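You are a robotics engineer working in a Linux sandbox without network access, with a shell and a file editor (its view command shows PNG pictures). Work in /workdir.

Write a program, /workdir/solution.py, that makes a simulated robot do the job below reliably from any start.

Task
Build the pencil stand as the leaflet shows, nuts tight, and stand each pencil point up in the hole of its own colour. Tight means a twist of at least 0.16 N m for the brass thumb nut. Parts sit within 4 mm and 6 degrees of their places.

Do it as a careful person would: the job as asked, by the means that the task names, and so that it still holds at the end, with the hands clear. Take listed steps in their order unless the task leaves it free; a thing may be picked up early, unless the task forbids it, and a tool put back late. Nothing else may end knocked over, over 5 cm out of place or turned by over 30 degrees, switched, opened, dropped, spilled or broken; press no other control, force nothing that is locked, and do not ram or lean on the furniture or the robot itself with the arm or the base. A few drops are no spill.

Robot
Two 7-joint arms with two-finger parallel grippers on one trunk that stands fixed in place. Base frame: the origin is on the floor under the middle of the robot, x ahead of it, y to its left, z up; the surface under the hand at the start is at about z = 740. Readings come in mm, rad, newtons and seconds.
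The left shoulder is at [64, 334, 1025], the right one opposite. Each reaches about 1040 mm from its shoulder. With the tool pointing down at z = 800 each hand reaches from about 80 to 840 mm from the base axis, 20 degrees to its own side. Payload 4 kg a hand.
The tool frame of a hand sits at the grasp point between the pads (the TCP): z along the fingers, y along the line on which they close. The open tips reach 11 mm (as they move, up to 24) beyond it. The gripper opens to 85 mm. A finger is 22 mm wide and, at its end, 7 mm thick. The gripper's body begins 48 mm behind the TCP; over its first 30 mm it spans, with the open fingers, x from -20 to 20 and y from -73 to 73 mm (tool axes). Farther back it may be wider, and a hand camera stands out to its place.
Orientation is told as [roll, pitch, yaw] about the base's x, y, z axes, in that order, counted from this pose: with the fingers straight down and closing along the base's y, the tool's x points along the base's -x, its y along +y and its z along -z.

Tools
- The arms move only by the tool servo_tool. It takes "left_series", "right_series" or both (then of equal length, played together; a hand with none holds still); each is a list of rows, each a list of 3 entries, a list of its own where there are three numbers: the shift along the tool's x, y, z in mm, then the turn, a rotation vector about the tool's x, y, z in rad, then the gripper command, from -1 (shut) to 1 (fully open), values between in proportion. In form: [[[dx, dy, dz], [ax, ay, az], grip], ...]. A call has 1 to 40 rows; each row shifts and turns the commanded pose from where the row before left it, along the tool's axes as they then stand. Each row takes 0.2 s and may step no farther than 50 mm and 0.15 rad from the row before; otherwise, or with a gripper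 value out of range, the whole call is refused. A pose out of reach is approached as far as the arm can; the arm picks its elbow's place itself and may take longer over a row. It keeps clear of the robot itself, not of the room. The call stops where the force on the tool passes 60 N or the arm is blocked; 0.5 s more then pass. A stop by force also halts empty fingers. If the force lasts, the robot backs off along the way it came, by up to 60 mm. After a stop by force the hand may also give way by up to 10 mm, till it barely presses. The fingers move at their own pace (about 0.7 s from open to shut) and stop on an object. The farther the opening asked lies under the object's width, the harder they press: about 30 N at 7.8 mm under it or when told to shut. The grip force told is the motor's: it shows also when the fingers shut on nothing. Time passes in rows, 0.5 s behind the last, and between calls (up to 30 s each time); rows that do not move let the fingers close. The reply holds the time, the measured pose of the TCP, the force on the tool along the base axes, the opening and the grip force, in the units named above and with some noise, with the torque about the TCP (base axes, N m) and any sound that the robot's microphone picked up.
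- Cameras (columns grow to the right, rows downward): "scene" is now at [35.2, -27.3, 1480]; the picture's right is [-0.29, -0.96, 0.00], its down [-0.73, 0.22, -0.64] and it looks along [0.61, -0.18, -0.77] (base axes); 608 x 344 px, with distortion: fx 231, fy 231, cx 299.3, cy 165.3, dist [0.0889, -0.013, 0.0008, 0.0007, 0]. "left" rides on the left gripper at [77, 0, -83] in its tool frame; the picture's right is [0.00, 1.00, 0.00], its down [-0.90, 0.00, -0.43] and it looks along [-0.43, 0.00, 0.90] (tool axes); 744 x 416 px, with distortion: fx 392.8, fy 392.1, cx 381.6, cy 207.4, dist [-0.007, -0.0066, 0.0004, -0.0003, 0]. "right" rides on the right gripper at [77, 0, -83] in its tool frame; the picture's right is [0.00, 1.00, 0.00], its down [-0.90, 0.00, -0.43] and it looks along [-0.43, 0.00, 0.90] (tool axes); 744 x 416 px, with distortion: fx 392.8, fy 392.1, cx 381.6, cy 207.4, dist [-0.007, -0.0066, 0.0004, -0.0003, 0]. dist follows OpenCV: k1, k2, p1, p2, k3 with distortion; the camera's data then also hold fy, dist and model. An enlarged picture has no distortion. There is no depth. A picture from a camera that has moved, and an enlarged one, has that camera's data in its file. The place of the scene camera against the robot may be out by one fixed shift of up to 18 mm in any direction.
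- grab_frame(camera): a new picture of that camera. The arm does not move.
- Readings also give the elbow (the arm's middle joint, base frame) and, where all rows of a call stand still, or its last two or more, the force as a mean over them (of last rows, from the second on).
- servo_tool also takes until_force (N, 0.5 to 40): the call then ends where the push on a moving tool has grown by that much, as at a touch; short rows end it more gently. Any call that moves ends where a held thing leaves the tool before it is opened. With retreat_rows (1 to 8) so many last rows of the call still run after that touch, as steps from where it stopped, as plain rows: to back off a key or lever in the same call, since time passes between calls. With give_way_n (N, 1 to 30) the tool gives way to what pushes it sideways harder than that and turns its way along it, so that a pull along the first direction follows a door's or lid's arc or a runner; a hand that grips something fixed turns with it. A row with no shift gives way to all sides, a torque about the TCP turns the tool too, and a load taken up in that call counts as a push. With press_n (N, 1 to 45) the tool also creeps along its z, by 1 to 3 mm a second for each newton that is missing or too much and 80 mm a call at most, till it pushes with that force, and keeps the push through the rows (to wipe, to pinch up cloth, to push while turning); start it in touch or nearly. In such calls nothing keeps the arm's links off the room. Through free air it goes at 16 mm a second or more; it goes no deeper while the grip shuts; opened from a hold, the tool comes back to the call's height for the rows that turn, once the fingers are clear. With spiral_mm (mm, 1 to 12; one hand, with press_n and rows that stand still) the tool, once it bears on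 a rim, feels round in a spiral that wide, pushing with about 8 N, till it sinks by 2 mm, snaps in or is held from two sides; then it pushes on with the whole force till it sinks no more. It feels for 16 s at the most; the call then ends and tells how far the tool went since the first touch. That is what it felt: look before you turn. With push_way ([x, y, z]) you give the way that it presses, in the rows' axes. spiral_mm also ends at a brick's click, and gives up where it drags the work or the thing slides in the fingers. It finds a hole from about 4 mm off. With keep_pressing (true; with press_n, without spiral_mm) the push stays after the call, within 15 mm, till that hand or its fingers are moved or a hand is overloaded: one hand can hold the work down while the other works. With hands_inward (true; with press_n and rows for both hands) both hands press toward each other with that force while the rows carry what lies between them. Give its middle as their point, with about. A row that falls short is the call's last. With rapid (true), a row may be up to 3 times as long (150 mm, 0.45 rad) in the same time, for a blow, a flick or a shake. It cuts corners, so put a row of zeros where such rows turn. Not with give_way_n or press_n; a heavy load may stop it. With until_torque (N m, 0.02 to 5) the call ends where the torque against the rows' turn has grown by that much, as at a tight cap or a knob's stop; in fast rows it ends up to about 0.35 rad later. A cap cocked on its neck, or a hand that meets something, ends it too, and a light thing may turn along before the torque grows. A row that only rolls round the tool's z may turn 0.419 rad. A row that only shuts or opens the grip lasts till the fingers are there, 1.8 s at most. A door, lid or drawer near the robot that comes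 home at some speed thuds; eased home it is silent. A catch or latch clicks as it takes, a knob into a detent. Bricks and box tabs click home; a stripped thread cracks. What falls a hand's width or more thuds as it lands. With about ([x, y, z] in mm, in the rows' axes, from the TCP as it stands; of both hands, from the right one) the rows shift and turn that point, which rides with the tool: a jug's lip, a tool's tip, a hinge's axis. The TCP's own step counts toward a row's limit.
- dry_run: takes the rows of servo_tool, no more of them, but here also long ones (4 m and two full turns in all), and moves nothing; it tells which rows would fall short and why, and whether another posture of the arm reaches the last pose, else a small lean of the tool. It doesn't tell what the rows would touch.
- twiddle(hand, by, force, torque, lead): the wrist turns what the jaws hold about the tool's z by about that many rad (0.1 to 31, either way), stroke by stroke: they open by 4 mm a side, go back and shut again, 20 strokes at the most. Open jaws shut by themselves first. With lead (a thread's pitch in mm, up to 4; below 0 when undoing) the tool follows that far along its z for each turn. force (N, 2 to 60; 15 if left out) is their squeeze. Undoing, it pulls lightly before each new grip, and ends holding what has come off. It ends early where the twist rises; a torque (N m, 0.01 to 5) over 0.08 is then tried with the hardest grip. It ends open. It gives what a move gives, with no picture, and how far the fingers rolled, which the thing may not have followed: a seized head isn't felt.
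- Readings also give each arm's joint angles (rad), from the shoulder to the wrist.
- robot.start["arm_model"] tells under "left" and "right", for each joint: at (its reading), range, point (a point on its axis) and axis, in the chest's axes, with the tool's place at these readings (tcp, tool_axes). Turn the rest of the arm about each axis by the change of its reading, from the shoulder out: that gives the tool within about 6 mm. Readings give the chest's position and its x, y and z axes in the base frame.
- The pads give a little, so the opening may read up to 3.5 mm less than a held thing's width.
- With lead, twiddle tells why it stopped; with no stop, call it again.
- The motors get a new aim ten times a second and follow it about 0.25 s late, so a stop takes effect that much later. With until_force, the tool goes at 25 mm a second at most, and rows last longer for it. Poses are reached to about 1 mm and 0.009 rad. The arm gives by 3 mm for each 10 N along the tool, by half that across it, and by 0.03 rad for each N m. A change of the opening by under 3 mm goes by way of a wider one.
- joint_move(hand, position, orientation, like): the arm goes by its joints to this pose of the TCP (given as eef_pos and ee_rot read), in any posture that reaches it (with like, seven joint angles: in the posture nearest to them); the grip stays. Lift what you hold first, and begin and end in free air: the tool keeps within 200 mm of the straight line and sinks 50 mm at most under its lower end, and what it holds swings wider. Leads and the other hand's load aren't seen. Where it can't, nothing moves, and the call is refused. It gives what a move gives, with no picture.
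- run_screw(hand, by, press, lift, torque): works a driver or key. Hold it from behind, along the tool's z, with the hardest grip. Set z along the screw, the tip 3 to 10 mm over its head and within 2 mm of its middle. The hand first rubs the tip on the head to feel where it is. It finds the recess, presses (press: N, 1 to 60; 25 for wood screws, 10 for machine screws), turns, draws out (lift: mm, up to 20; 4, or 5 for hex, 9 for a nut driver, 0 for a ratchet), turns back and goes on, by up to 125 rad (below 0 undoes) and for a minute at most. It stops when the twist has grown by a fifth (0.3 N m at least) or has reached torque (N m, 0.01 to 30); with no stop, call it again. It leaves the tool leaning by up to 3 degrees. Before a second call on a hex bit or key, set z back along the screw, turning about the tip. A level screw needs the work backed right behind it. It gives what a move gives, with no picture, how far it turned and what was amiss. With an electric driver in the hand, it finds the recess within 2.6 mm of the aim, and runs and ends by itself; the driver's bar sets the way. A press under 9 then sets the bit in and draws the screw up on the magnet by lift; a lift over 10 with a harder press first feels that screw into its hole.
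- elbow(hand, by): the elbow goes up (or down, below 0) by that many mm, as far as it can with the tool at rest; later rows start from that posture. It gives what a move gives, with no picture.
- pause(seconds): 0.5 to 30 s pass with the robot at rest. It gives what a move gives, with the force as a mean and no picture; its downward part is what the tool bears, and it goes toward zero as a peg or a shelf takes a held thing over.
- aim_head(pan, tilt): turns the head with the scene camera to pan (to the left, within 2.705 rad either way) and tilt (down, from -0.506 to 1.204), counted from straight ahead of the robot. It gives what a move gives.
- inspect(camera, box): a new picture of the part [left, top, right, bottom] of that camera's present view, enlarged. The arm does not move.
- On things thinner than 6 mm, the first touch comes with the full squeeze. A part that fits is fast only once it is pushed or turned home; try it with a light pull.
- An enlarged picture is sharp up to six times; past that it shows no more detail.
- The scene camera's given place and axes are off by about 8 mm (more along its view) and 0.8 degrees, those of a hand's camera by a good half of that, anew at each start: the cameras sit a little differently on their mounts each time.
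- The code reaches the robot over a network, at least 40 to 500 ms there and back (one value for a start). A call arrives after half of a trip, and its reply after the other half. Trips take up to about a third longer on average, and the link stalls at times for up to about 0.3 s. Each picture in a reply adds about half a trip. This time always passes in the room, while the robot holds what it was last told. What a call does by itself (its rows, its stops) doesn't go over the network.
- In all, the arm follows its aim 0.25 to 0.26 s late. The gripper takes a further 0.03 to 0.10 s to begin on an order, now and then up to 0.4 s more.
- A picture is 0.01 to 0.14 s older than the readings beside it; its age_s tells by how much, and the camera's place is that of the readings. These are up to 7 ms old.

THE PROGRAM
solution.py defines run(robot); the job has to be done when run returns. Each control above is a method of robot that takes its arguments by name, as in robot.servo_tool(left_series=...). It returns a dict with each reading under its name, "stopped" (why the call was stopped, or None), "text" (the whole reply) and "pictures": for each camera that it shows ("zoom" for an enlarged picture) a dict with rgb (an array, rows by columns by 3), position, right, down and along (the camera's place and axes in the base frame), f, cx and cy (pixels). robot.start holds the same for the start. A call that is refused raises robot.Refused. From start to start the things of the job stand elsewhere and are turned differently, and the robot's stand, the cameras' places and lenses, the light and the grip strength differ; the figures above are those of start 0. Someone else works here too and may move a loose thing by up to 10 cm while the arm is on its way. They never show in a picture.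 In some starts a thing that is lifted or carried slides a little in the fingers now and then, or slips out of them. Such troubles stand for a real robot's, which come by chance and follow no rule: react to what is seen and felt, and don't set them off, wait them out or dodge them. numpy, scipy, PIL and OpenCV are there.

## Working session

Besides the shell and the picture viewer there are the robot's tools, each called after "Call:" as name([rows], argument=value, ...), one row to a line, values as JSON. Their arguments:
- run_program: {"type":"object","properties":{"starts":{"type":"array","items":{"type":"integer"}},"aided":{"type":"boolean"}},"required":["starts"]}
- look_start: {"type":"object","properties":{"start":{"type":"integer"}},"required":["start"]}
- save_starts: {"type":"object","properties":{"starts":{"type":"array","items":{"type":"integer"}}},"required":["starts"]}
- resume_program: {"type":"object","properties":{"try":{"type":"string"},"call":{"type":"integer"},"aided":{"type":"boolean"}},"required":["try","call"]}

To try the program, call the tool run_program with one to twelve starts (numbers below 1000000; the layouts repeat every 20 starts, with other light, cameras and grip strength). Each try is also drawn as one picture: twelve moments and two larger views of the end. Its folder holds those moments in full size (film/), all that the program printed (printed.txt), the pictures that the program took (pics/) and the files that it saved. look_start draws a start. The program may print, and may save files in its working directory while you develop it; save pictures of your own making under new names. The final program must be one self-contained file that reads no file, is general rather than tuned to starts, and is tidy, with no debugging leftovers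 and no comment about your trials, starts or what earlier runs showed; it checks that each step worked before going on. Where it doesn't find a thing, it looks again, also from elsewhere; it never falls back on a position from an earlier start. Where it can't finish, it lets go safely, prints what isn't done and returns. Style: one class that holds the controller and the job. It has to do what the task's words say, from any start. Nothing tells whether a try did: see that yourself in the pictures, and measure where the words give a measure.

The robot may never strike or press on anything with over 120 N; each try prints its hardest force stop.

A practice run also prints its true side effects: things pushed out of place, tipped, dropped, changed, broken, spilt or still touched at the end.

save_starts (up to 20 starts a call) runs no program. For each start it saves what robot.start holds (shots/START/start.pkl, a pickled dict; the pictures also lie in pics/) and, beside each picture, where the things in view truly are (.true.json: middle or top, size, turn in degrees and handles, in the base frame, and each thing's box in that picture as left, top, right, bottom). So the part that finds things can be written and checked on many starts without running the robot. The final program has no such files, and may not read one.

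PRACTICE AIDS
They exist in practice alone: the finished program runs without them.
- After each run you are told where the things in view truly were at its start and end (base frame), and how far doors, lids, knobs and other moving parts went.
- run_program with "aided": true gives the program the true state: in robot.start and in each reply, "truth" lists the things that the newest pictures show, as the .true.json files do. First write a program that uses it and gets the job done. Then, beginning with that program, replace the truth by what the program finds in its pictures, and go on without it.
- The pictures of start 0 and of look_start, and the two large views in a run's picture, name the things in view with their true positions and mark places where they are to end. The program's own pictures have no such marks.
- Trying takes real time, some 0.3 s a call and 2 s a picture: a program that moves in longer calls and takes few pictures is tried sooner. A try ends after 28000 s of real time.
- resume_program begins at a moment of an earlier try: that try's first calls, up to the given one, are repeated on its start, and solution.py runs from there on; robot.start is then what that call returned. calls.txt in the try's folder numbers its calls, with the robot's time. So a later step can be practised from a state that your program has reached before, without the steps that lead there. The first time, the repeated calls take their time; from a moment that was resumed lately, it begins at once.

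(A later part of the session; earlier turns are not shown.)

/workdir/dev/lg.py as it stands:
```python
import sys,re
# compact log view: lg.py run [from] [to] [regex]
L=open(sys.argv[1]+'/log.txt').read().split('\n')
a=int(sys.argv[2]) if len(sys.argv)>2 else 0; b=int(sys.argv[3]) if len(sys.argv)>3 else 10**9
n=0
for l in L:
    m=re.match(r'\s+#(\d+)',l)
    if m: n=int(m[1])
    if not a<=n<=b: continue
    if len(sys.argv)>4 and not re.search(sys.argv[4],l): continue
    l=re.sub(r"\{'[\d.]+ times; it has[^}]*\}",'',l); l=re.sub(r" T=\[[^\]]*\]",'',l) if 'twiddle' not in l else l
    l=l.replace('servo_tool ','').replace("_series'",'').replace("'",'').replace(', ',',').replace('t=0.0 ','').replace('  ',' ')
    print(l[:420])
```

```bash
cd /workdir; python3 dev/lg.py runs/014_start0 0 100 'servo|EXAM' | sed -e 's/F=[^ ]* w=[^ ]* ff=[^ ]*//g' | cut -c1-200; for n in 4 15; do python3 dev/lg.py runs/014_start$n 0 100 'EXAM|^< f|^\[|^!' | cut -c1-330; done
```

```text
 #1 t=5.0 {left: 13,right: 13} left p=[431.6,199.0,1080.8]  j=[1.1,0.3,1.0,1.5,-0.2,1.4,0.2] right p=[438.8,-330.6,1078.6]  j=[-0.8,0.3,-1.0,1.5,0.3,1.4,-0.3] 
 #2 t=9.1 {left: 13,right: 13} left p=[503.0,274.4,1008.9]  j=[-0.5,0.4,-0.1,1.8,-0.9,1.3,2.2] right p=[504.6,-413.8,1009.7]  j=[-1.3,1.2,-1.6,1.5,0.3,1.2,1.3] 
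 #5 t=15.9 {left: 9,right: 9} left p=[442.9,105.8,1039.3]  j=[-0.9,-0.1,-1.5,2.2,0.5,0.3,-0.8] right p=[444.6,-246.5,1038.9]  j=[-2.3,0.2,-2.5,2.3,0.2,0.2,-0.1] 
 #8 t=21.9 {left: 11} left p=[399.4,524.3,1030.7]  j=[-0.4,0.1,0.4,1.8,-0.3,1.1,1.2] 
 #9 t=26.1 {right: 13} right p=[615.8,-222.4,920.9]  j=[-2.7,-0.8,-2.5,1.2,-0.5,1.3,-1.2] 
 #11 t=29.7 {right: 7} right p=[639.9,-204.5,967.0]  j=[-2.8,-0.8,-2.7,1.0,-0.3,1.4,0.2] 
 #13 t=33.3 {right: 7} right p=[614.1,-195.4,918.3]  j=[-2.8,-0.7,-2.8,1.2,-0.2,1.2,1.7] 
 #15 t=38.3 {right: 14} right p=[398.7,-522.0,1030.5]  j=[-2.9,-0.3,-1.9,1.8,-0.6,1.2,1.5] 
 #16 t=44.3 {left: 20} left p=[466.5,-216.2,924.9]  j=[1.1,0.9,-0.3,1.3,1.3,1.2,-2.0] 
 #18 t=49.2 {left: 13} left p=[608.1,-81.7,892.4]  j=[-0.2,1.5,-1.6,1.3,1.1,0.9,0.6] 
 #20 t=58.8 {left: 18} left p=[397.3,522.0,1031.0]  j=[-1.6,0.9,-1.9,1.8,0.8,1.4,0.0] 
 #21 t=64.0 {right: 18} right p=[758.8,40.0,905.3]  j=[-2.5,-1.2,-1.9,0.8,-1.6,1.4,-0.9] 
 #23 t=69.2 {right: 11} right p=[725.5,98.8,902.7]  j=[-2.1,-1.3,-1.6,0.8,-1.3,1.2,1.8] 
EXAMINED <cup [796.1 100.1 781.6] [-0. -0. 1.] 0.62>
 #25 t=76.0 {right: 13} right p=[652.8,-5.9,902.1]  j=[-2.4,-1.2,-1.7,1.0,-1.5,1.7,-1.4] 
 #27 t=83.4 {right: 15} right p=[609.3,65.7,900.7]  j=[-2.0,-1.3,-1.4,1.0,-1.3,1.5,2.6] 
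EXAMINED <spacer [656.1 45.3 772.4] [-0. 0. 1.] 0.8>
 #29 t=91.0 {right: 18} right p=[755.6,-85.7,899.4]  j=[-2.7,-1.3,-1.6,0.5,-1.8,1.7,-1.7] 
 #31 t=98.0 {right: 17} right p=[719.8,-4.2,898.1]  j=[-2.3,-1.5,-1.0,0.6,-1.7,1.7,2.4] 
EXAMINED <spacer [766. -33. 764.1] [-0. -0. 1.] 0.39>
 #33 t=105.7 {right: 15} right p=[637.8,-140.3,898.6]  j=[-2.4,-1.2,-1.5,1.3,-1.6,1.8,-1.2] 
 #35 t=112.3 {right: 15} right p=[606.5,-65.1,894.3]  j=[-2.0,-1.4,-1.2,1.3,-1.4,1.6,2.8] 
EXAMINED <spacer [649.7 -93.2 764.2] [-0. -0. 1.] 0.39>
 #37 t=119.3 {right: 17} right p=[540.5,-69.5,887.4]  j=[-2.2,-1.1,-1.6,1.6,-1.4,1.7,-1.0] 
 #39 t=126.5 {right: 15} right p=[494.4,5.4,884.6]  j=[-1.8,-0.8,-2.2,1.6,-0.4,0.8,2.3] 
EXAMINED <nut [540.7 -14.6 754.6] [ 0. -0. 1.] 0.54>
 #41 t=133.7 {right: 18} right p=[481.9,-219.2,881.3]  j=[-2.3,-1.0,-1.7,1.9,-1.3,1.5,-0.8] 
 #43 t=140.5 {right: 17} right p=[449.9,-129.3,876.3]  j=[-1.8,-0.6,-2.2,1.9,-0.3,0.7,2.3] 
EXAMINED <nut [ 493.8 -163.8 746.9] [-0. 0. 1.] 0.52>
 #45 t=147.2 {right: 18} right p=[706.0,-179.1,879.4]  j=[-2.6,-1.2,-1.8,1.1,-1.5,1.7,-1.4] 
 #47 t=153.9 {right: 15} right p=[682.0,-95.0,878.0]  j=[-2.2,-1.3,-1.5,1.1,-1.2,1.4,2.6] 
EXAMINED <nut [ 720.1 -128.  746.9] [-0. -0. 1.] 0.46>
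< fit_wheel [[ 562.51 -195.47 758.97  0.12],0.95]
< fit_wheel [[ 562.51 -195.47 758.96  0.12],0.95]
< fit_wheel [[ 562.91 -196.39 758.96  0.12],0.91]
< fit_wheel [[ 562.91 -196.39 758.96  0.12],0.92]
< find_parts [<cup [732.  28.4 767.1] [ 0.192 -0.111 -0.975] 0.2>]
< find_parts [<spacer [673.4 -56.7 774.9] [-0.033 -0.001 0.999] 0.29>,<spacer [715.9 133.2 765.9] [-0.126 -0.002 0.992] 0.25>,<spacer [ 702.3 -130.  768. ] [-0.031 -0.081 0.996] 0.22>]
< find_parts [<nut [444.2 -97.8 748.5] [-0.061 -0.998 0.019] 0.6>,<nut [ 720.6 -257.4 747.3] [-0.594 0.794 0.133] 0.38>,<nut [487.6 -57.6 749.8] [0.001 0.999 0.04 ] 0.36>,<nut [ 788.8 -307.3 797.6] [-0.944 -0.162 0.288] 0.16>]
[<ring [590. 159.5 764. ] [0. 0. 1.] 0>,<cup [732.  28.4 767.1] [ 0.192 -0.111 -0.975] 0.2>,<spacer [673.4 -56.7 774.9] [-0.033 -0.001 0.999] 0.29>,<spacer [715.9 133.2 765.9] [-0.126 -0.002 0.992] 0.25>,<spacer [ 702.3 -130.  768. ] [-0.031 -0.081 0.996] 0.22>,<nut [444.2 -97.8 748.5] [-0.061 -0.998 0.019] 0.6>,<nut [ 720.6 -25
< find_parts [<cup [730.5 24.1 756.5] [ 0.999 -0.049 -0.005] 0.55>]
EXAMINED <cup [730.4 24.1 756.5] [ 0.999 -0.047 -0.005] 0.2>
< find_parts [<spacer [673.5 -57. 769.6] [-0.003 -0.024 1.  ] 0.8>,<spacer [664.4 -87.3 807.7] [ 0.002 -0.001 1.  ] 0.21>]
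EXAMINED <spacer [673.5 -57.1 769.6] [-0. -0. 1.] 0.29>
< find_parts [<spacer [717.1 137.2 760.9] [ 0.001 -0.014 1.  ] 0.77>]
EXAMINED <spacer [717.1 137.2 761. ] [-0. -0. 1.] 0.25>
< find_parts [<spacer [ 703.9 -130.2 760.6] [-0.002 -0.017 1.  ] 0.77>]
EXAMINED <spacer [ 703.9 -130.2 760.8] [-0. -0. 1.] 0.22>
< find_parts [<nut [441.9 -99.4 743.6] [-0.002 -0.001 1.  ] 0.78>]
EXAMINED <nut [442. -99.5 743.6] [ 0. -0. 1.] 0.6>
< find_parts [<nut [ 719.6 -259.6 743.9] [-0.003 -0.002 1.  ] 0.75>]
EXAMINED <nut [ 719.6 -259.6 743.7] [-0. 0. 1.] 0.38>
< find_parts [<nut [485. -59.1 745.5] [-0.006 0.985 0.173] 0.68>]
EXAMINED <nut [485. -59.2 745.5] [0.004 0.989 0.15 ] 0.36>
< fit_wheel [[ 669.76 -211.77 758.12  0.47],0.87]
< fit_wheel [[ 669.77 -211.77 757.44  0.47],0.87]
< fit_wheel [[ 670.2 -212.65 757.44  0.47],0.79]
< fit_wheel [[ 670.22 -212.68 757.44  0.47],0.79]
< find_parts [<cup [ 654.2 -122.3 781.6] [ 0.36  0.535 -0.764] 0.2>]
< find_parts [<spacer [ 456.6 -102.2 762.6] [-0.003 0.064 0.998] 0.3>,<spacer [ 460.5 -177.9 762.4] [-0.002 -0.013 1.  ] 0.19>,<spacer [ 460.7 -143.  802.9] [ 0.017 -0.28  0.96 ] 0.06>]
< find_parts [<nut [705.1 169.1 741.2] [-0.303 -0.021 0.953] 0.35>,<nut [662.5  6.5 752.8] [-0.206 0.271 0.94 ] 0.31>,<nut [720.1 -7.4 749.8] [-0.258 0.044 0.965] 0.25>,<nut [ 794.7 -289.4 799.5] [ 0.675 -0.736 0.053] 0.2>]
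[<ring [583.5 160. 764. ] [0. 0. 1.] 0>,<cup [ 654.2 -122.3 781.6] [ 0.36  0.535 -0.764] 0.2>,<spacer [ 456.6 -102.2 762.6] [-0.003 0.064 0.998] 0.3>,<spacer [ 460.5 -177.9 762.4] [-0.002 -0.013 1.  ] 0.19>,<spacer [ 460.7 -143.  802.9] [ 0.017 -0.28  0.96 ] 0.06>,<nut [705.1 169.1 741.2] [-0.303 -0.021 0.953] 0.35>,<nut [662.5 
< find_parts [<cup [ 655.9 -117.8 769.6] [-0.04 -0.862 0.505] 0.52>]
EXAMINED <cup [ 655.9 -117.7 769.7] [-0.036 -0.866 0.5 ] 0.2>
< find_parts [<spacer [ 454.5 -108.1 760.3] [-0.015 0.002 1.  ] 0.67>]
EXAMINED <spacer [ 454.5 -108.  760.1] [-0. -0. 1.] 0.3>
< find_parts [<spacer [ 458.1 -183.3 760.3] [-0.017 0.008 1.  ] 0.68>]
EXAMINED <spacer [ 458.1 -183.2 760.1] [-0. 0. 1.] 0.19>
< find_parts []
! examine the spacer is not where it was
EXAMINED <spacer [ 460.7 -143.  802.9] [ 0.017 -0.28  0.96 ] 0.06>
< find_parts [<nut [707. 169.2 742.6] [0.027 0.013 1.  ] 0.64>]
EXAMINED <nut [707. 169.3 742.3] [0. 0. 1.] 0.35>
< find_parts [<nut [662.2  6.4 751.4] [-0.004 0.989 0.146] 0.67>]
EXAMINED <nut [662.1  6.4 751.5] [0.02 0.989 0.148] 0.31>
< find_parts [<nut [721.2 -7.9 743.8] [0.102 0.989 0.108] 0.64>]
EXAMINED <nut [721.4 -7.7 743.6] [0.095 0.991 0.093] 0.25>
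```

```bash
cd /workdir; ls; ls dev; wc -l dev/*.py; cat dev/p1_geom.py
```

```text
__pycache__
dev
pics
runs
shots
solution.py
start0
tmp
base.py
build.sh
ctl0.py
data.py
ed.py
harness.py
kin.py
lg.py
lib.py
mont.py
p1_geom.py
p2_vision.py
p3_parts.py
p4_plan.py
p5_job.py
pm.py
survey_run.py
tail_survey.py
vis0.py
   63 dev/base.py
   85 dev/ctl0.py
   25 dev/data.py
    9 dev/ed.py
   41 dev/harness.py
   44 dev/kin.py
   13 dev/lg.py
    4 dev/lib.py
   14 dev/mont.py
   90 dev/p1_geom.py
  206 dev/p2_vision.py
  214 dev/p3_parts.py
   53 dev/p4_plan.py
  271 dev/p5_job.py
   10 dev/pm.py
   27 dev/survey_run.py
   17 dev/tail_survey.py
   55 dev/vis0.py
 1241 total
import math
from itertools import product
from operator import itemgetter
from types import SimpleNamespace as Item

import cv2
import numpy as np
from scipy import ndimage
from scipy.optimize import least_squares
from scipy.spatial.transform import Rotation

rad = math.radians
UP = np.array([0.0, 0.0, 1.0])
HANDS = ("left", "right")
TABLE = 740.0
UPPER_ARM, FOREARM, WRIST = 420.8, 314.5, 309.5
CAMERA_AT = np.array([77.0, 0.0, -83.0])
CAMERA_AXES = np.array([[0, -0.903, -0.43], [1, 0, 0], [0, -0.43, 0.903]])
SIGHTLINE = np.array([-0.334, 0.0, 0.943])
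TABLE_COLOUR = np.array([120, 132, 134], np.float32)
HOLE_CIRCLE, HOLE_RADIUS, STUD_CIRCLE = 56.0, 4.65, 36.0
BASE_TOP, STUD_TOP = 767.0, 832.0
RADIUS = {"base": 71.5, "stud": 3.0, "spacer": 9.0, "ring": 69.5, "nut": 11.7, "cup": 20.0, "pencil": 3.8}
LENGTH = {"base": 27.0, "stud": 65.0, "spacer": 50.0, "ring": 8.0, "nut": 13.0, "cup": 85.0, "pencil": 175.0}
CHAMFER = {"base": 2.0, "ring": 1.2}
PAINTS = {"red": (171, 40, 40), "orange": (196, 108, 30), "yellow": (195, 170, 25), "green": (55, 125, 40),
          "teal": (35, 130, 135), "blue": (45, 70, 160), "purple": (108, 68, 150), "pink": (204, 126, 165),
          "white": (205, 203, 205), "grey": (128, 130, 135), "black": (45, 42, 42), "brown": (110, 70, 45)}


def unit(v):
    v = np.asarray(v, float)
    return v / np.maximum(np.linalg.norm(v, axis=-1, keepdims=True), 1e-9)


def norm(v):
    return float(np.linalg.norm(v))


def wrap(angle, period=2 * math.pi):
    return (angle + period / 2) % period - period / 2


def level(angle):
    return np.array([math.cos(angle), math.sin(angle), 0.0])


def bearing(v):
    return math.atan2(v[1], v[0])


def turn(rotvec):
    return cv2.Rodrigues(np.array(rotvec, float))[0]


def turn_of(R):
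    return Rotation.from_matrix(R).as_rotvec()


def swing(a, b):
    """The rotation vector of the shortest turn that takes direction a to b."""
    axis = np.cross(a, b)
    return unit(axis) * math.atan2(norm(axis), np.dot(a, b))


def tool_axes(heading, lean=0.0):
    """Fingers down with the camera toward heading, then the tips swung that way by lean."""
    x = level(heading) * math.cos(lean) + UP * math.sin(lean)
    z = level(heading) * math.sin(lean) - UP * math.cos(lean)
    return np.c_[x, np.cross(z, x), z]


def wrist_distance(shoulder, p, R):
    return norm(p - WRIST * R[:, 2] - shoulder)


def roll_of(shoulder, p, R):
    """The hand's roll, counted from the posture with the camera facing away from the shoulder."""
    plain = turn(swing(-UP, R[:, 2])) @ tool_axes(bearing(p - WRIST * R[:, 2] - shoulder))
    return math.atan2(R[:, 0] @ plain[:, 1], R[:, 0] @ plain[:, 0])


def reach(shoulder, p, R):
    """How far (mm) a pose lies within the reach of an arm with its elbow up and its wrist bent down."""
    span = p - WRIST * R[:, 2] - shoulder
    d, side = norm(span), unit(np.cross(UP, span))
    forearm = turn(side * math.acos(np.clip((FOREARM ** 2 + d * d - UPPER_ARM ** 2) / (2 * FOREARM * d), -1, 1))) @ span / d
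    return min(729 - d, d - 280, 200 * (R[:, 2] @ np.cross(side, forearm) - 0.1), 200 * (R[:, 2] @ forearm + 0.35),
               200 * (rad(140) - abs(roll_of(shoulder, p, R))), norm((shoulder + span)[:2] * [1, 0.7]) - 200)
```

```bash
cd /workdir; cat dev/p2_vision.py
```

```text
# Pictures. A view is one picture with its camera's place and the camera's shared corrections.

def make_view(picture, camera, distance=400.0, gap=85.0):
    u, _, vt = np.linalg.svd(np.c_[picture["right"], picture["down"], picture["along"]])
    view = Item(image=cv2.GaussianBlur(picture["rgb"].astype(np.float32), (0, 0), 0.9), camera=camera,
                place=np.array(picture["position"], float), axes=u @ vt, f=picture["f"], distance=distance,
                middle=np.array([picture["cx"], picture["cy"]]), clear=np.ones(picture["rgb"].shape[:2], np.uint8))
    tool = view.axes @ CAMERA_AXES.T
    for middle, half in list(zip(*hand_boxes(gap)))[:8]:
        corners = view.place + (middle - CAMERA_AT + (half + 1.5) * CORNERS) @ tool.T
        cv2.fillConvexPoly(view.clear, cv2.convexHull(np.int32(project(view, corners))), 0)
    return view


def eye(view):
    return view.place + view.camera.bias + view.axes @ view.camera.mount[:3]


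def sight(view):
    return view.axes @ turn(view.camera.mount[3:] / 1000)


def project(view, points):
    q = (points - eye(view)) @ sight(view)
    return q[..., :2] / np.maximum(q[..., 2:], 1.0) * view.f + view.middle


def ray(view, pixels):
    q = (np.asarray(pixels, float) - view.middle) / view.f
    return np.concatenate([q, np.ones_like(q[..., :1])], -1) @ sight(view).T


def at_height(view, pixels, z):
    d = ray(view, pixels)
    return eye(view) + d * (z - eye(view)[2]) / np.minimum(d[..., 2:], -0.01)


def inside(view, pixels, margin=1):
    size = np.array(view.image.shape[1::-1])
    return np.all((pixels >= margin) & (pixels <= size - 1 - margin), -1)


def sample(image, pixels):
    grid = pixels.reshape(-1, pixels.shape[-2], 2).astype(np.float32)
    values = cv2.remap(image, grid, None, cv2.INTER_LINEAR, borderMode=cv2.BORDER_REPLICATE)
    return values.reshape(pixels.shape[:-1] + image.shape[2:])


def balanced(view):
    return view.image * view.camera.gain


def table_colour(view):
    """The colour of the commonest tint in the picture."""
    colours = view.image[::4, ::4].reshape(-1, 3)
    colours = colours[colours.min(1) > 60]
    tint = np.log(colours[:, [0, 2]] / colours[:, 1:2])
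    counts, red, blue = np.histogram2d(*tint.T, bins=60, range=[[-0.3, 0.3]] * 2)
    i, j = np.unravel_index(cv2.GaussianBlur(counts, (0, 0), 1.5).argmax(), counts.shape)
    return np.median(colours[np.hypot(tint[:, 0] - red[i] - 0.005, tint[:, 1] - blue[j] - 0.005) < 0.03], 0)


def floor_plan(centre, half, step):
    """A level grid of points; its columns run along x and its rows along y."""
    x, y = np.meshgrid(*[np.arange(-h, h + step / 2, step) for h in np.broadcast_to(half, 2)])
    return np.stack([x, y, 0 * x], -1) + centre


def around(centre, radius, angles):
    angles = np.asarray(angles, float)
    return centre + radius * np.stack([np.cos(angles), np.sin(angles), 0 * angles], -1)


def circles(centres, radius, count=20):
    """Points and tangents of level circles."""
    angles = np.arange(count) * 2 * math.pi / count
    points = around(np.reshape(centres, (-1, 1, 3)), radius, angles)
    return points.reshape(-1, 3), np.tile(around(0, 1, angles + math.pi / 2), (len(points), 1))


def find_edges(view, points, tangents, reach, strength):
    """Searches across an outline, within reach (mm), for the best edge at each point."""
    pixels = project(view, points)
    along = unit(project(view, points + 0.1 * tangents) - pixels)
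    outward = np.c_[-along[:, 1], along[:, 0]]
    scale = view.f / norm(points.mean(0) - eye(view))
    steps = np.arange(-reach * scale - 2, reach * scale + 2.5, 0.5)
    profile = sample(balanced(view), pixels[:, None] + outward[:, None] * steps[:, None])
    score = strength(profile[:, :-4], profile[:, 4:]) * np.exp(-0.3 * (steps[2:-2] / steps[0]) ** 2)
    k, i = score[:, 1:-1].argmax(1) + 1, np.arange(len(points))
    a, b, c = score[i, k - 1], score[i, k], score[i, k + 1]
    shift = steps[k + 2] + np.clip((a - c) / (4 * np.minimum(a - 2 * b + c, -1e-6)), -0.5, 0.5)
    weight = np.clip(b / 12, 0, 1) * (b >= np.maximum(a, c)) * inside(view, pixels, 3) * sample(view.clear, pixels)
    return pixels + outward * shift[:, None], outward / scale, weight


def contrast(inner, outer):
    return np.linalg.norm(outer - inner, axis=-1) / 1.7


def darker_inside(inner, outer):
    return (outer - inner).mean(-1)


def fit_outline(views, outline, guess, slack, reaches, strength=contrast, camera=None):
    """Fits outline(x, view) to the edges in the views; with camera, its mount is fitted too.

    Returns x and the share of the outline that lies on an edge."""
    n = len(guess)
    x = np.r_[guess, camera.mount if camera else []]
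    prior, slack = x.copy(), np.r_[slack, [5.0] * 3 + [10.0] * 3 if camera else []]

    def misses(x):
        if camera:
            camera.mount = x[n:].copy()
        return np.concatenate([((project(v, outline(x[:n], v)[0]) - found) * outward).sum(1)
                               for v, (found, outward, _) in zip(views, edges)])

    for reach in reaches:
        edges = [find_edges(v, *outline(x[:n], v), reach, strength) for v in views]
        weight, soft = np.concatenate([e[2] for e in edges]), max(reach / 4, 0.2)
        for _ in range(3):
            miss = misses(x)
            slope = np.stack([(misses(x + 1e-3 * d) - miss) / 1e-3 for d in np.eye(len(x))], 1)
            trust = weight / (soft ** 2 + miss ** 2)
            x = x - np.linalg.solve(slope.T * trust @ slope + np.diag(slack ** -2.0),
                                    slope.T @ (trust * miss) + (x - prior) / slack ** 2)
        miss = misses(x)
    return x[:n], float(np.mean(weight * (np.abs(miss) < 0.6)))


# The base and the ring. A wheel's pose is x, y, z of its top and the angle of its first (red) hole.

def holes_of(wheel):
    return around(wheel[:3], HOLE_CIRCLE, wheel[3] - np.arange(12) * math.pi / 6)


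def studs_of(wheel):
    return around(wheel[:3], STUD_CIRCLE, wheel[3] - math.pi / 4 - np.arange(3) * 2 * math.pi / 3)


def without_glare(image, step):
    return image - cv2.GaussianBlur(image.mean(2), (0, 0), 4 / step)[..., None]


def wheel_pattern(kind, angle, step):
    grid = floor_plan(np.zeros(3), step * math.ceil(68 / step), step)
    radius = np.linalg.norm(grid, axis=-1)
    sector = np.round((angle - np.arctan2(grid[..., 1], grid[..., 0])) * 6 / math.pi).astype(int) % 12
    pattern = np.array(list(PAINTS.values()) if kind == "ring" else [(170, 165, 160)] * 12, np.float32)[sector]
    pattern[np.linalg.norm(grid - holes_of(np.r_[0, 0, 0, angle])[sector], axis=-1) < 5] = (85, 75, 65)
    return without_glare(cv2.GaussianBlur(pattern, (0, 0), 0.7), step), np.float32((radius > 46) & (radius < 66))


def match_wheel(view, kind, centre, half, step, angles):
    """The best match of the wheel's pattern within half (mm) of centre: its score and pose."""
    edge = math.ceil(68 / step)
    grid = floor_plan(np.asarray(centre, float), np.add(half, edge * step), step)
    pixels = project(view, grid)
    plan = sample(cv2.GaussianBlur(balanced(view), (0, 0), 0.3 * step * view.f / norm(eye(view) - centre)), pixels)
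    plan = without_glare(plan, step) * inside(view, pixels)[..., None]
    band = wheel_pattern(kind, 0, step)[1]
    spread = sum(cv2.matchTemplate(c * c, band, cv2.TM_CCORR) - cv2.matchTemplate(c, band, cv2.TM_CCORR) ** 2 / band.sum()
                 for c in cv2.split(plan))
    best = -1.0, None
    for angle in angles:
        pattern = wheel_pattern(kind, angle, step)[0]
        pattern = (pattern - pattern[band > 0].mean(0)) * band[..., None]
        score = cv2.matchTemplate(plan, pattern / norm(pattern), cv2.TM_CCORR) / np.sqrt(np.abs(spread) + 50 * band.sum())
        i, j = np.unravel_index(score.argmax(), score.shape)
        if score[i, j] > best[0]:
            best = float(score[i, j]), np.r_[grid[i + edge, j + edge], angle]
    return best


def find_wheel(view, kind, centre, half):
    angles = np.arange(0, 360, 10) if kind == "ring" else np.arange(0, 30, 3)
    _, wheel = match_wheel(view, kind, centre, half, 2.5, np.radians(angles))
    return match_wheel(view, kind, wheel[:3], 5, 1.0, wheel[3] + np.radians(np.arange(-7, 8)))


def fit_wheel(views, kind, sightings, camera=None, known=None):
    """The pose that explains the wheel's rough pose in each view, made exact on its edges.

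    With camera its mount is fitted too, and a known pose then gives the height and the angle."""
    period = 2 * math.pi if kind == "ring" else math.pi / 6
    first = sightings[0] if known is None else known
    seen = [project(v, holes_of(np.r_[s[:3], first[3] + wrap(s[3] - first[3], period)]))
            for v, s in zip(views, sightings)]
    slack = [20.0, 20.0, 5.0 if len(views) > 1 and known is None else 0.01, 1.0 if known is None else 0.003]

    def misses(x):
        if camera:
            camera.mount = x[4:].copy()
        return np.concatenate([(project(v, holes_of(x)) - s).ravel() for v, s in zip(views, seen)]
                              + [(x[:4] - first) / slack, x[4:] / 3])

    def outline(x, view):
        holes = circles(holes_of(x) - UP * CHAMFER[kind], HOLE_RADIUS)
        return holes if kind == "base" else [np.vstack(pair) for pair in zip(holes, circles(x[:3], 45.0, 120))]

    wheel = least_squares(misses, np.r_[first, camera.mount if camera else []]).x
    misses(wheel)
    return fit_outline(views, outline, wheel[:4], slack, (1.5, 1, 0.6, 0.6),
                       contrast if kind == "ring" else darker_inside, camera)
```

```bash
cd /workdir; cat dev/p3_parts.py dev/p4_plan.py
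```

```text
# Every part is a cylinder: its kind, its middle (at), and an axis toward the end that belongs on top.

def part_at(kind, at, axis=UP, **more):
    return Item(kind=kind, at=np.array(at[:3], float), axis=unit(axis), **more)


def end_of(part, side):
    return part.at + side * part.axis * LENGTH[part.kind] / 2


def underside(part):
    upright = abs(part.axis[2])
    return part.at[2] - upright * LENGTH[part.kind] / 2 - math.sqrt(max(1 - upright ** 2, 0)) * RADIUS[part.kind]


def carried(part, p, R):
    moved = Item(**{**vars(part), "at": p + R @ part.at, "axis": R @ part.axis})
    if part.kind == "ring":
        moved.red = R @ part.red
    return moved


def in_tool(part, p, R):
    return carried(part, -R.T @ p, R.T)


def across(axis):
    u = unit(np.cross(axis, [0.3, 0.5, 0.1]))
    return u, np.cross(axis, u)


def distance_to(part, points):
    along = (points - part.at) @ part.axis
    side = np.linalg.norm(points - part.at - along[..., None] * part.axis, axis=-1) - RADIUS[part.kind]
    end = np.abs(along) - LENGTH[part.kind] / 2
    return np.hypot(np.maximum(side, 0), np.maximum(end, 0)) + np.minimum(np.maximum(side, end), 0)


def surface(part):
    radius, length = RADIUS[part.kind], LENGTH[part.kind]
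    u, v = across(part.axis)
    hoops = [(radius, h) for h in np.linspace(-length / 2, length / 2, 2 + int(length / 7))]
    hoops += [(r, side * length / 2) for r in np.arange(radius - 7, 0, -7) for side in (-1, 1)]
    return np.vstack([part.at + h * part.axis + around(0, r, np.linspace(0, 2 * math.pi, 7 + int(r)))[:, :2] @ [u, v]
                      for r, h in hoops])


def silhouette(part, origin):
    """Points and tangents of a part's outline as seen from origin."""
    at, axis, radius, length = part.at, part.axis, RADIUS[part.kind], LENGTH[part.kind]
    height = (origin - at) @ axis
    u = unit(origin - at - height * axis)
    v = np.cross(axis, u)
    limb = math.acos(min(radius / max((origin - at) @ u, 1e-3), 0.99))
    steps = np.linspace(-0.95, 0.95, 24)[:, None]
    points, tangents = [], []
    for end in (-1, 1):
        angles = math.pi + steps * (math.pi - limb) if end * height > length / 2 else steps * limb
        points += [end_of(part, end) + radius * (np.cos(angles) * u + np.sin(angles) * v),
                   at + radius * (math.cos(limb) * u + end * math.sin(limb) * v) + steps * axis * length / 2]
        tangents += [np.cos(angles) * v - np.sin(angles) * u, np.tile(axis, (len(steps), 1))]
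    return np.vstack(points), np.vstack(tangents)


def looks_like(kind, colours):
    r, g, b = np.moveaxis(colours + 2.0, -1, 0)
    if kind == "nut":
        return (g - b > 0.36 * r) & (g > 0.55 * r) & (g < 1.05 * r) & (r > 35)
    if kind == "spacer":
        return (r - g > 0.12 * r + 0.0012 * r * r) & (g > 0.48 * r) & (np.abs(g - b - 0.11 * r) < 0.17 * r) & (r < 140)
    if kind == "cup":
        return (g - r > 0.1 * g + 0.0012 * g * g) & (np.abs(g - b) < 0.15 * g + 2) & (g < 105)
    if kind == "board":
        return (r > 1.08 * g) & (r < 1.4 * g) & (g > 1.12 * b) & (g < 1.55 * b) & (r > 100)
    if kind == "leaflet":
        return (r > 0.97 * g) & (r < 1.18 * b) & (g > 95)
    return (r > 2.2 * g) & (r > 2.2 * b) & (r > 40)


def tidy(mask, close, least):
    """Fills gaps narrower than close and drops what is narrower than least (in pixels)."""
    mask = mask.astype(np.uint8)
    for operation, size in ((cv2.MORPH_CLOSE, close), (cv2.MORPH_OPEN, least)):
        mask = cv2.morphologyEx(mask, operation, cv2.getStructuringElement(cv2.MORPH_ELLIPSE, (int(size) | 1,) * 2))
    return mask


def mask_of(view, kind, least=9.0):
    scale = view.f / view.distance
    return tidy(looks_like(kind, balanced(view)), 3 * scale, least * scale)


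def votes_for(views, kind, points, least=9.0, hidden=()):
    """For each point: in how many views it has the kind's colour, and in how many it shows at all."""
    votes, shown = np.zeros((2,) + points.shape[:-1])
    for view in views:
        clear = view.clear.copy()
        for patch in hidden:
            cv2.fillConvexPoly(clear, cv2.convexHull(np.int32(project(view, patch))), 0)
        pixels = project(view, points)
        visible = inside(view, pixels) * sample(clear, pixels)
        votes += visible * sample(mask_of(view, kind, least), pixels)
        shown += visible
    return votes, shown


def lookalikes(kind, ring):
    """The ring's painted fields that could pass for a part of this kind."""
    spread = np.radians([-19, 0, 19])
    return [np.vstack([around(end_of(ring, 1), r, bearing(ring.red) - k * math.pi / 6 + spread) for r in (41, 74)])
            for k, paint in enumerate(PAINTS.values()) if looks_like(kind, np.outer([0.6, 1], paint)).any()]


def blobs(mask):
    labels, _ = ndimage.label(mask)
    return [labels == k for k in 1 + np.argsort(-np.bincount(labels.ravel())[1:])[:12]]


def fit_part(views, part, shift, tilt, reaches):
    """The part moved onto the edges in the views, and the share of its outline that lies on them."""
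    u, v = across(part.axis)

    def posed(x):
        return Item(**{**vars(part), "at": x[:3], "axis": unit(part.axis + x[3] * u + x[4] * v)})

    x, share = fit_outline(views, lambda x, view: silhouette(posed(x), eye(view)), np.r_[part.at, 0, 0],
                           np.r_[np.broadcast_to(shift, 3), tilt, tilt], reaches)
    return posed(x), share


def find_studs(views, base):
    """The base's pose, turned by whole pockets until its studs are where the views show them."""
    def shows(pose):
        return sum(fit_part(views, part_at("stud", foot + UP * LENGTH["stud"] / 2), 0.3, 1e-3, (0.6,))[1]
                   for foot in studs_of(pose))

    return max((base + [0, 0, 0, k * math.pi / 6] for k in range(4)), key=shows)


def filled(view, part):
    """The share of the part's picture that has the part's colour."""
    pixels = project(view, surface(part) * 0.8 + part.at * 0.2)[None]
    visible = inside(view, pixels) * sample(view.clear, pixels)
    return float((looks_like(part.kind, sample(balanced(view), pixels)) * visible).sum() / max(visible.sum(), 1))


def in_sight(view, part):
    pixels = project(view, surface(part))[None]
    return np.mean(inside(view, pixels) * sample(view.clear, pixels)) > 0.8


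def open_end_up(views, cup):
    """The cup with its axis toward the end that looks dark inside."""
    evidence = 0.0
    for view in views:
        facing = unit(eye(view) - cup.at) @ cup.axis
        side = math.copysign(1, facing)
        mouth = end_of(cup, side) + around(0, 10, np.arange(12))[:, :2] @ across(cup.axis)
        colours = sample(balanced(view), project(view, mouth)[None])
        evidence += facing * (np.mean(looks_like("cup", colours) & (colours[..., 1] < 45)) - 0.4)
    return part_at("cup", cup.at, cup.axis * math.copysign(1, evidence))


def find_parts(views, kind, centre, half, known=()):
    """The parts of a kind on which the views agree, best first, leaving out what lies in known parts."""
    layers = np.arange(TABLE + 3, TABLE + 130, 5.0)
    grid = floor_plan(np.r_[centre[:2], 0], half, 5.0)[None] + layers[:, None, None, None] * UP
    hidden = [patch for ring in known if ring.kind == "ring" for patch in lookalikes(kind, ring)]
    votes, shown = votes_for(views, kind, grid, hidden=hidden)
    solid = (votes >= 2) & (votes > 0.55 * shown)
    for part in known:
        solid[solid] = distance_to(part, grid[solid]) > 5
    found = []
    for blob in blobs(solid):
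        points, weights = grid[blob], (votes[blob] / shown[blob]) ** 4
        if len(points) * 125 < 0.25 * math.pi * RADIUS[kind] ** 2 * LENGTH[kind]:
            break
        middle = np.average(points, 0, weights)
        axes = [UP, np.linalg.eigh(np.cov(points.T, aweights=weights))[1][:, 2]]
        if kind == "nut":
            axes[1:] = [level(rad(a)) for a in range(0, 180, 45)]
        near = [v for v in views if in_sight(v, part_at(kind, middle))]
        if len(near) < 2:
            continue
        fits = [fit_part(near, part_at(kind, middle, axis), 10, 0.3, (RADIUS[kind] / 2, 3, 1.5, 1)) for axis in axes]
        part, share = max(fits, key=lambda fit: fit[1])
        part.axis = part.axis * math.copysign(1, part.axis[2])
        part = open_end_up(near, part) if kind == "cup" else part
        part.score = share * np.mean([filled(v, part) for v in near])
        found.append(part)
    return sorted(found, key=lambda part: -part.score)


def find_flat(views, kind, z, centre, half):
    """Points of the largest level patch of the kind's colour."""
    grid = floor_plan(np.r_[centre[:2], z], half, 4.0)
    votes, shown = votes_for(views, kind, grid, 3.0)
    patch = blobs(tidy((votes >= 1) & (votes > 0.55 * shown), 5, 7))
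    if not patch:
        return np.zeros((0, 3))
    outline = cv2.boxPoints(cv2.minAreaRect(cv2.findNonZero(patch[0].astype(np.uint8))))
    return grid[cv2.fillConvexPoly(np.zeros(votes.shape, np.uint8), np.int32(np.round(outline)), 1) > 0]


def find_leaflet(views, base):
    """Points on the leaflet, which leans back from its foot."""
    grid = floor_plan(np.array([850, -150, TABLE + 2]), (200, 500), 5.0)
    votes, shown = votes_for(views, "leaflet", grid, 6.0)
    patch = blobs(tidy((votes >= 2) & (votes > 0.7 * shown) & (distance_to(base, grid) > 25), 3, 5))
    if not patch:
        return np.zeros((0, 3))
    foot = np.array([row[mask][0] for row, mask in zip(grid, patch[0]) if mask.any()])[::2]
    return np.vstack([foot + h * np.array([0.4, 0, 1]) for h in range(0, 300, 12)])

# The shape of a hand, and room for it.

def fingertip(gap):
    return 24.2 - 57.15 + math.sqrt(57.15 ** 2 - (gap / 2 - 5.5) ** 2)


def hand_boxes(gap):
    """Middles and half sizes of boxes, in the tool's frame, that hold the hand at this opening."""
    t, h = fingertip(gap), gap / 2
    finger = [(-11, 11, h, h + 7, t - 8, t), (-11, 11, h, h + 14, t - 40, t - 7),
              (-19, 19, h + 4, h + 26, t - 50, t - 37), (-19, 19, h + 4, h + 40, t - 64, t - 43),
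              (-20, 20, 12, min(h + 56, 74), t - 90, t - 52)]
    boxes = [(a, b, *sorted((side * c, side * d)), e, f) for a, b, c, d, e, f in finger for side in (-1, 1)]
    boxes += [(-20, 20, -45, 45, -80, -48), (-20, 20, -74, 74, -90, -60), (-38, 38, -45, 45, -140, -78),
              (-54, 99, -19, 19, -165, -79), (-50, 50, -50, 50, -370, -130)]
    boxes = np.reshape(boxes, (-1, 3, 2))
    return boxes.mean(2), np.diff(boxes)[..., 0] / 2


def clearance(points, p, R, gap, held=None):
    """The least distance of the points from the hand and from what it holds."""
    q = (points - p) @ R
    q = q[(np.abs(q[:, :2]).max(1) < 190) & (q[:, 2] < 200)]
    if not len(q):
        return 50.0
    middles, halves = hand_boxes(gap)
    out = np.abs(q[:, None] - middles) - halves
    least = (np.linalg.norm(np.maximum(out, 0), axis=-1) + np.minimum(out.max(-1), 0)).min()
    return min(least, distance_to(held, q).min() if held else 50.0, 50.0)


def lowest(p, R, gap):
    middles, halves = hand_boxes(gap)
    return p[2] + (middles @ R[2] - halves @ np.abs(R[2])).min()


def grips_on(part):
    """Ways to grip a part near its top: tool position, tool axes, and a cost."""
    down, bite = {"spacer": (12, 12), "nut": (6.5, 4), "cup": (5, 6)}[part.kind]
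    upright = part.axis[2] > 0.995
    for side in (1,) if part.kind == "cup" or part.axis[2] > 0.5 else (1, -1):
        axis = side * part.axis
        for heading in np.radians(np.arange(0, 360, 15)) + bearing(axis):
            for lean in (0, 10, -10, 20, -20, 30, -30, 40, -40, 50, -50):
                R = tool_axes(heading, rad(lean))
                skew = math.acos(np.clip(-R[:, 2] @ axis, -1, 1))
                if abs(R[:, 1] @ axis) > 0.1 or skew > rad(141):
                    continue
                R = turn(swing(R[:, 1], unit(R[:, 1] - axis * (R[:, 1] @ axis)))) @ R
                pinch = part.at + axis * (LENGTH[part.kind] / 2 - (down if upright else max(down, min(16, LENGTH[part.kind] / 2))))
                for depth in (bite + 4 * (not upright), bite, 3, 0.5):
                    yield pinch - R[:, 2] * (fingertip(2 * RADIUS[part.kind]) - depth), R, axis, abs(lean) + 3 * (bite - depth)
```

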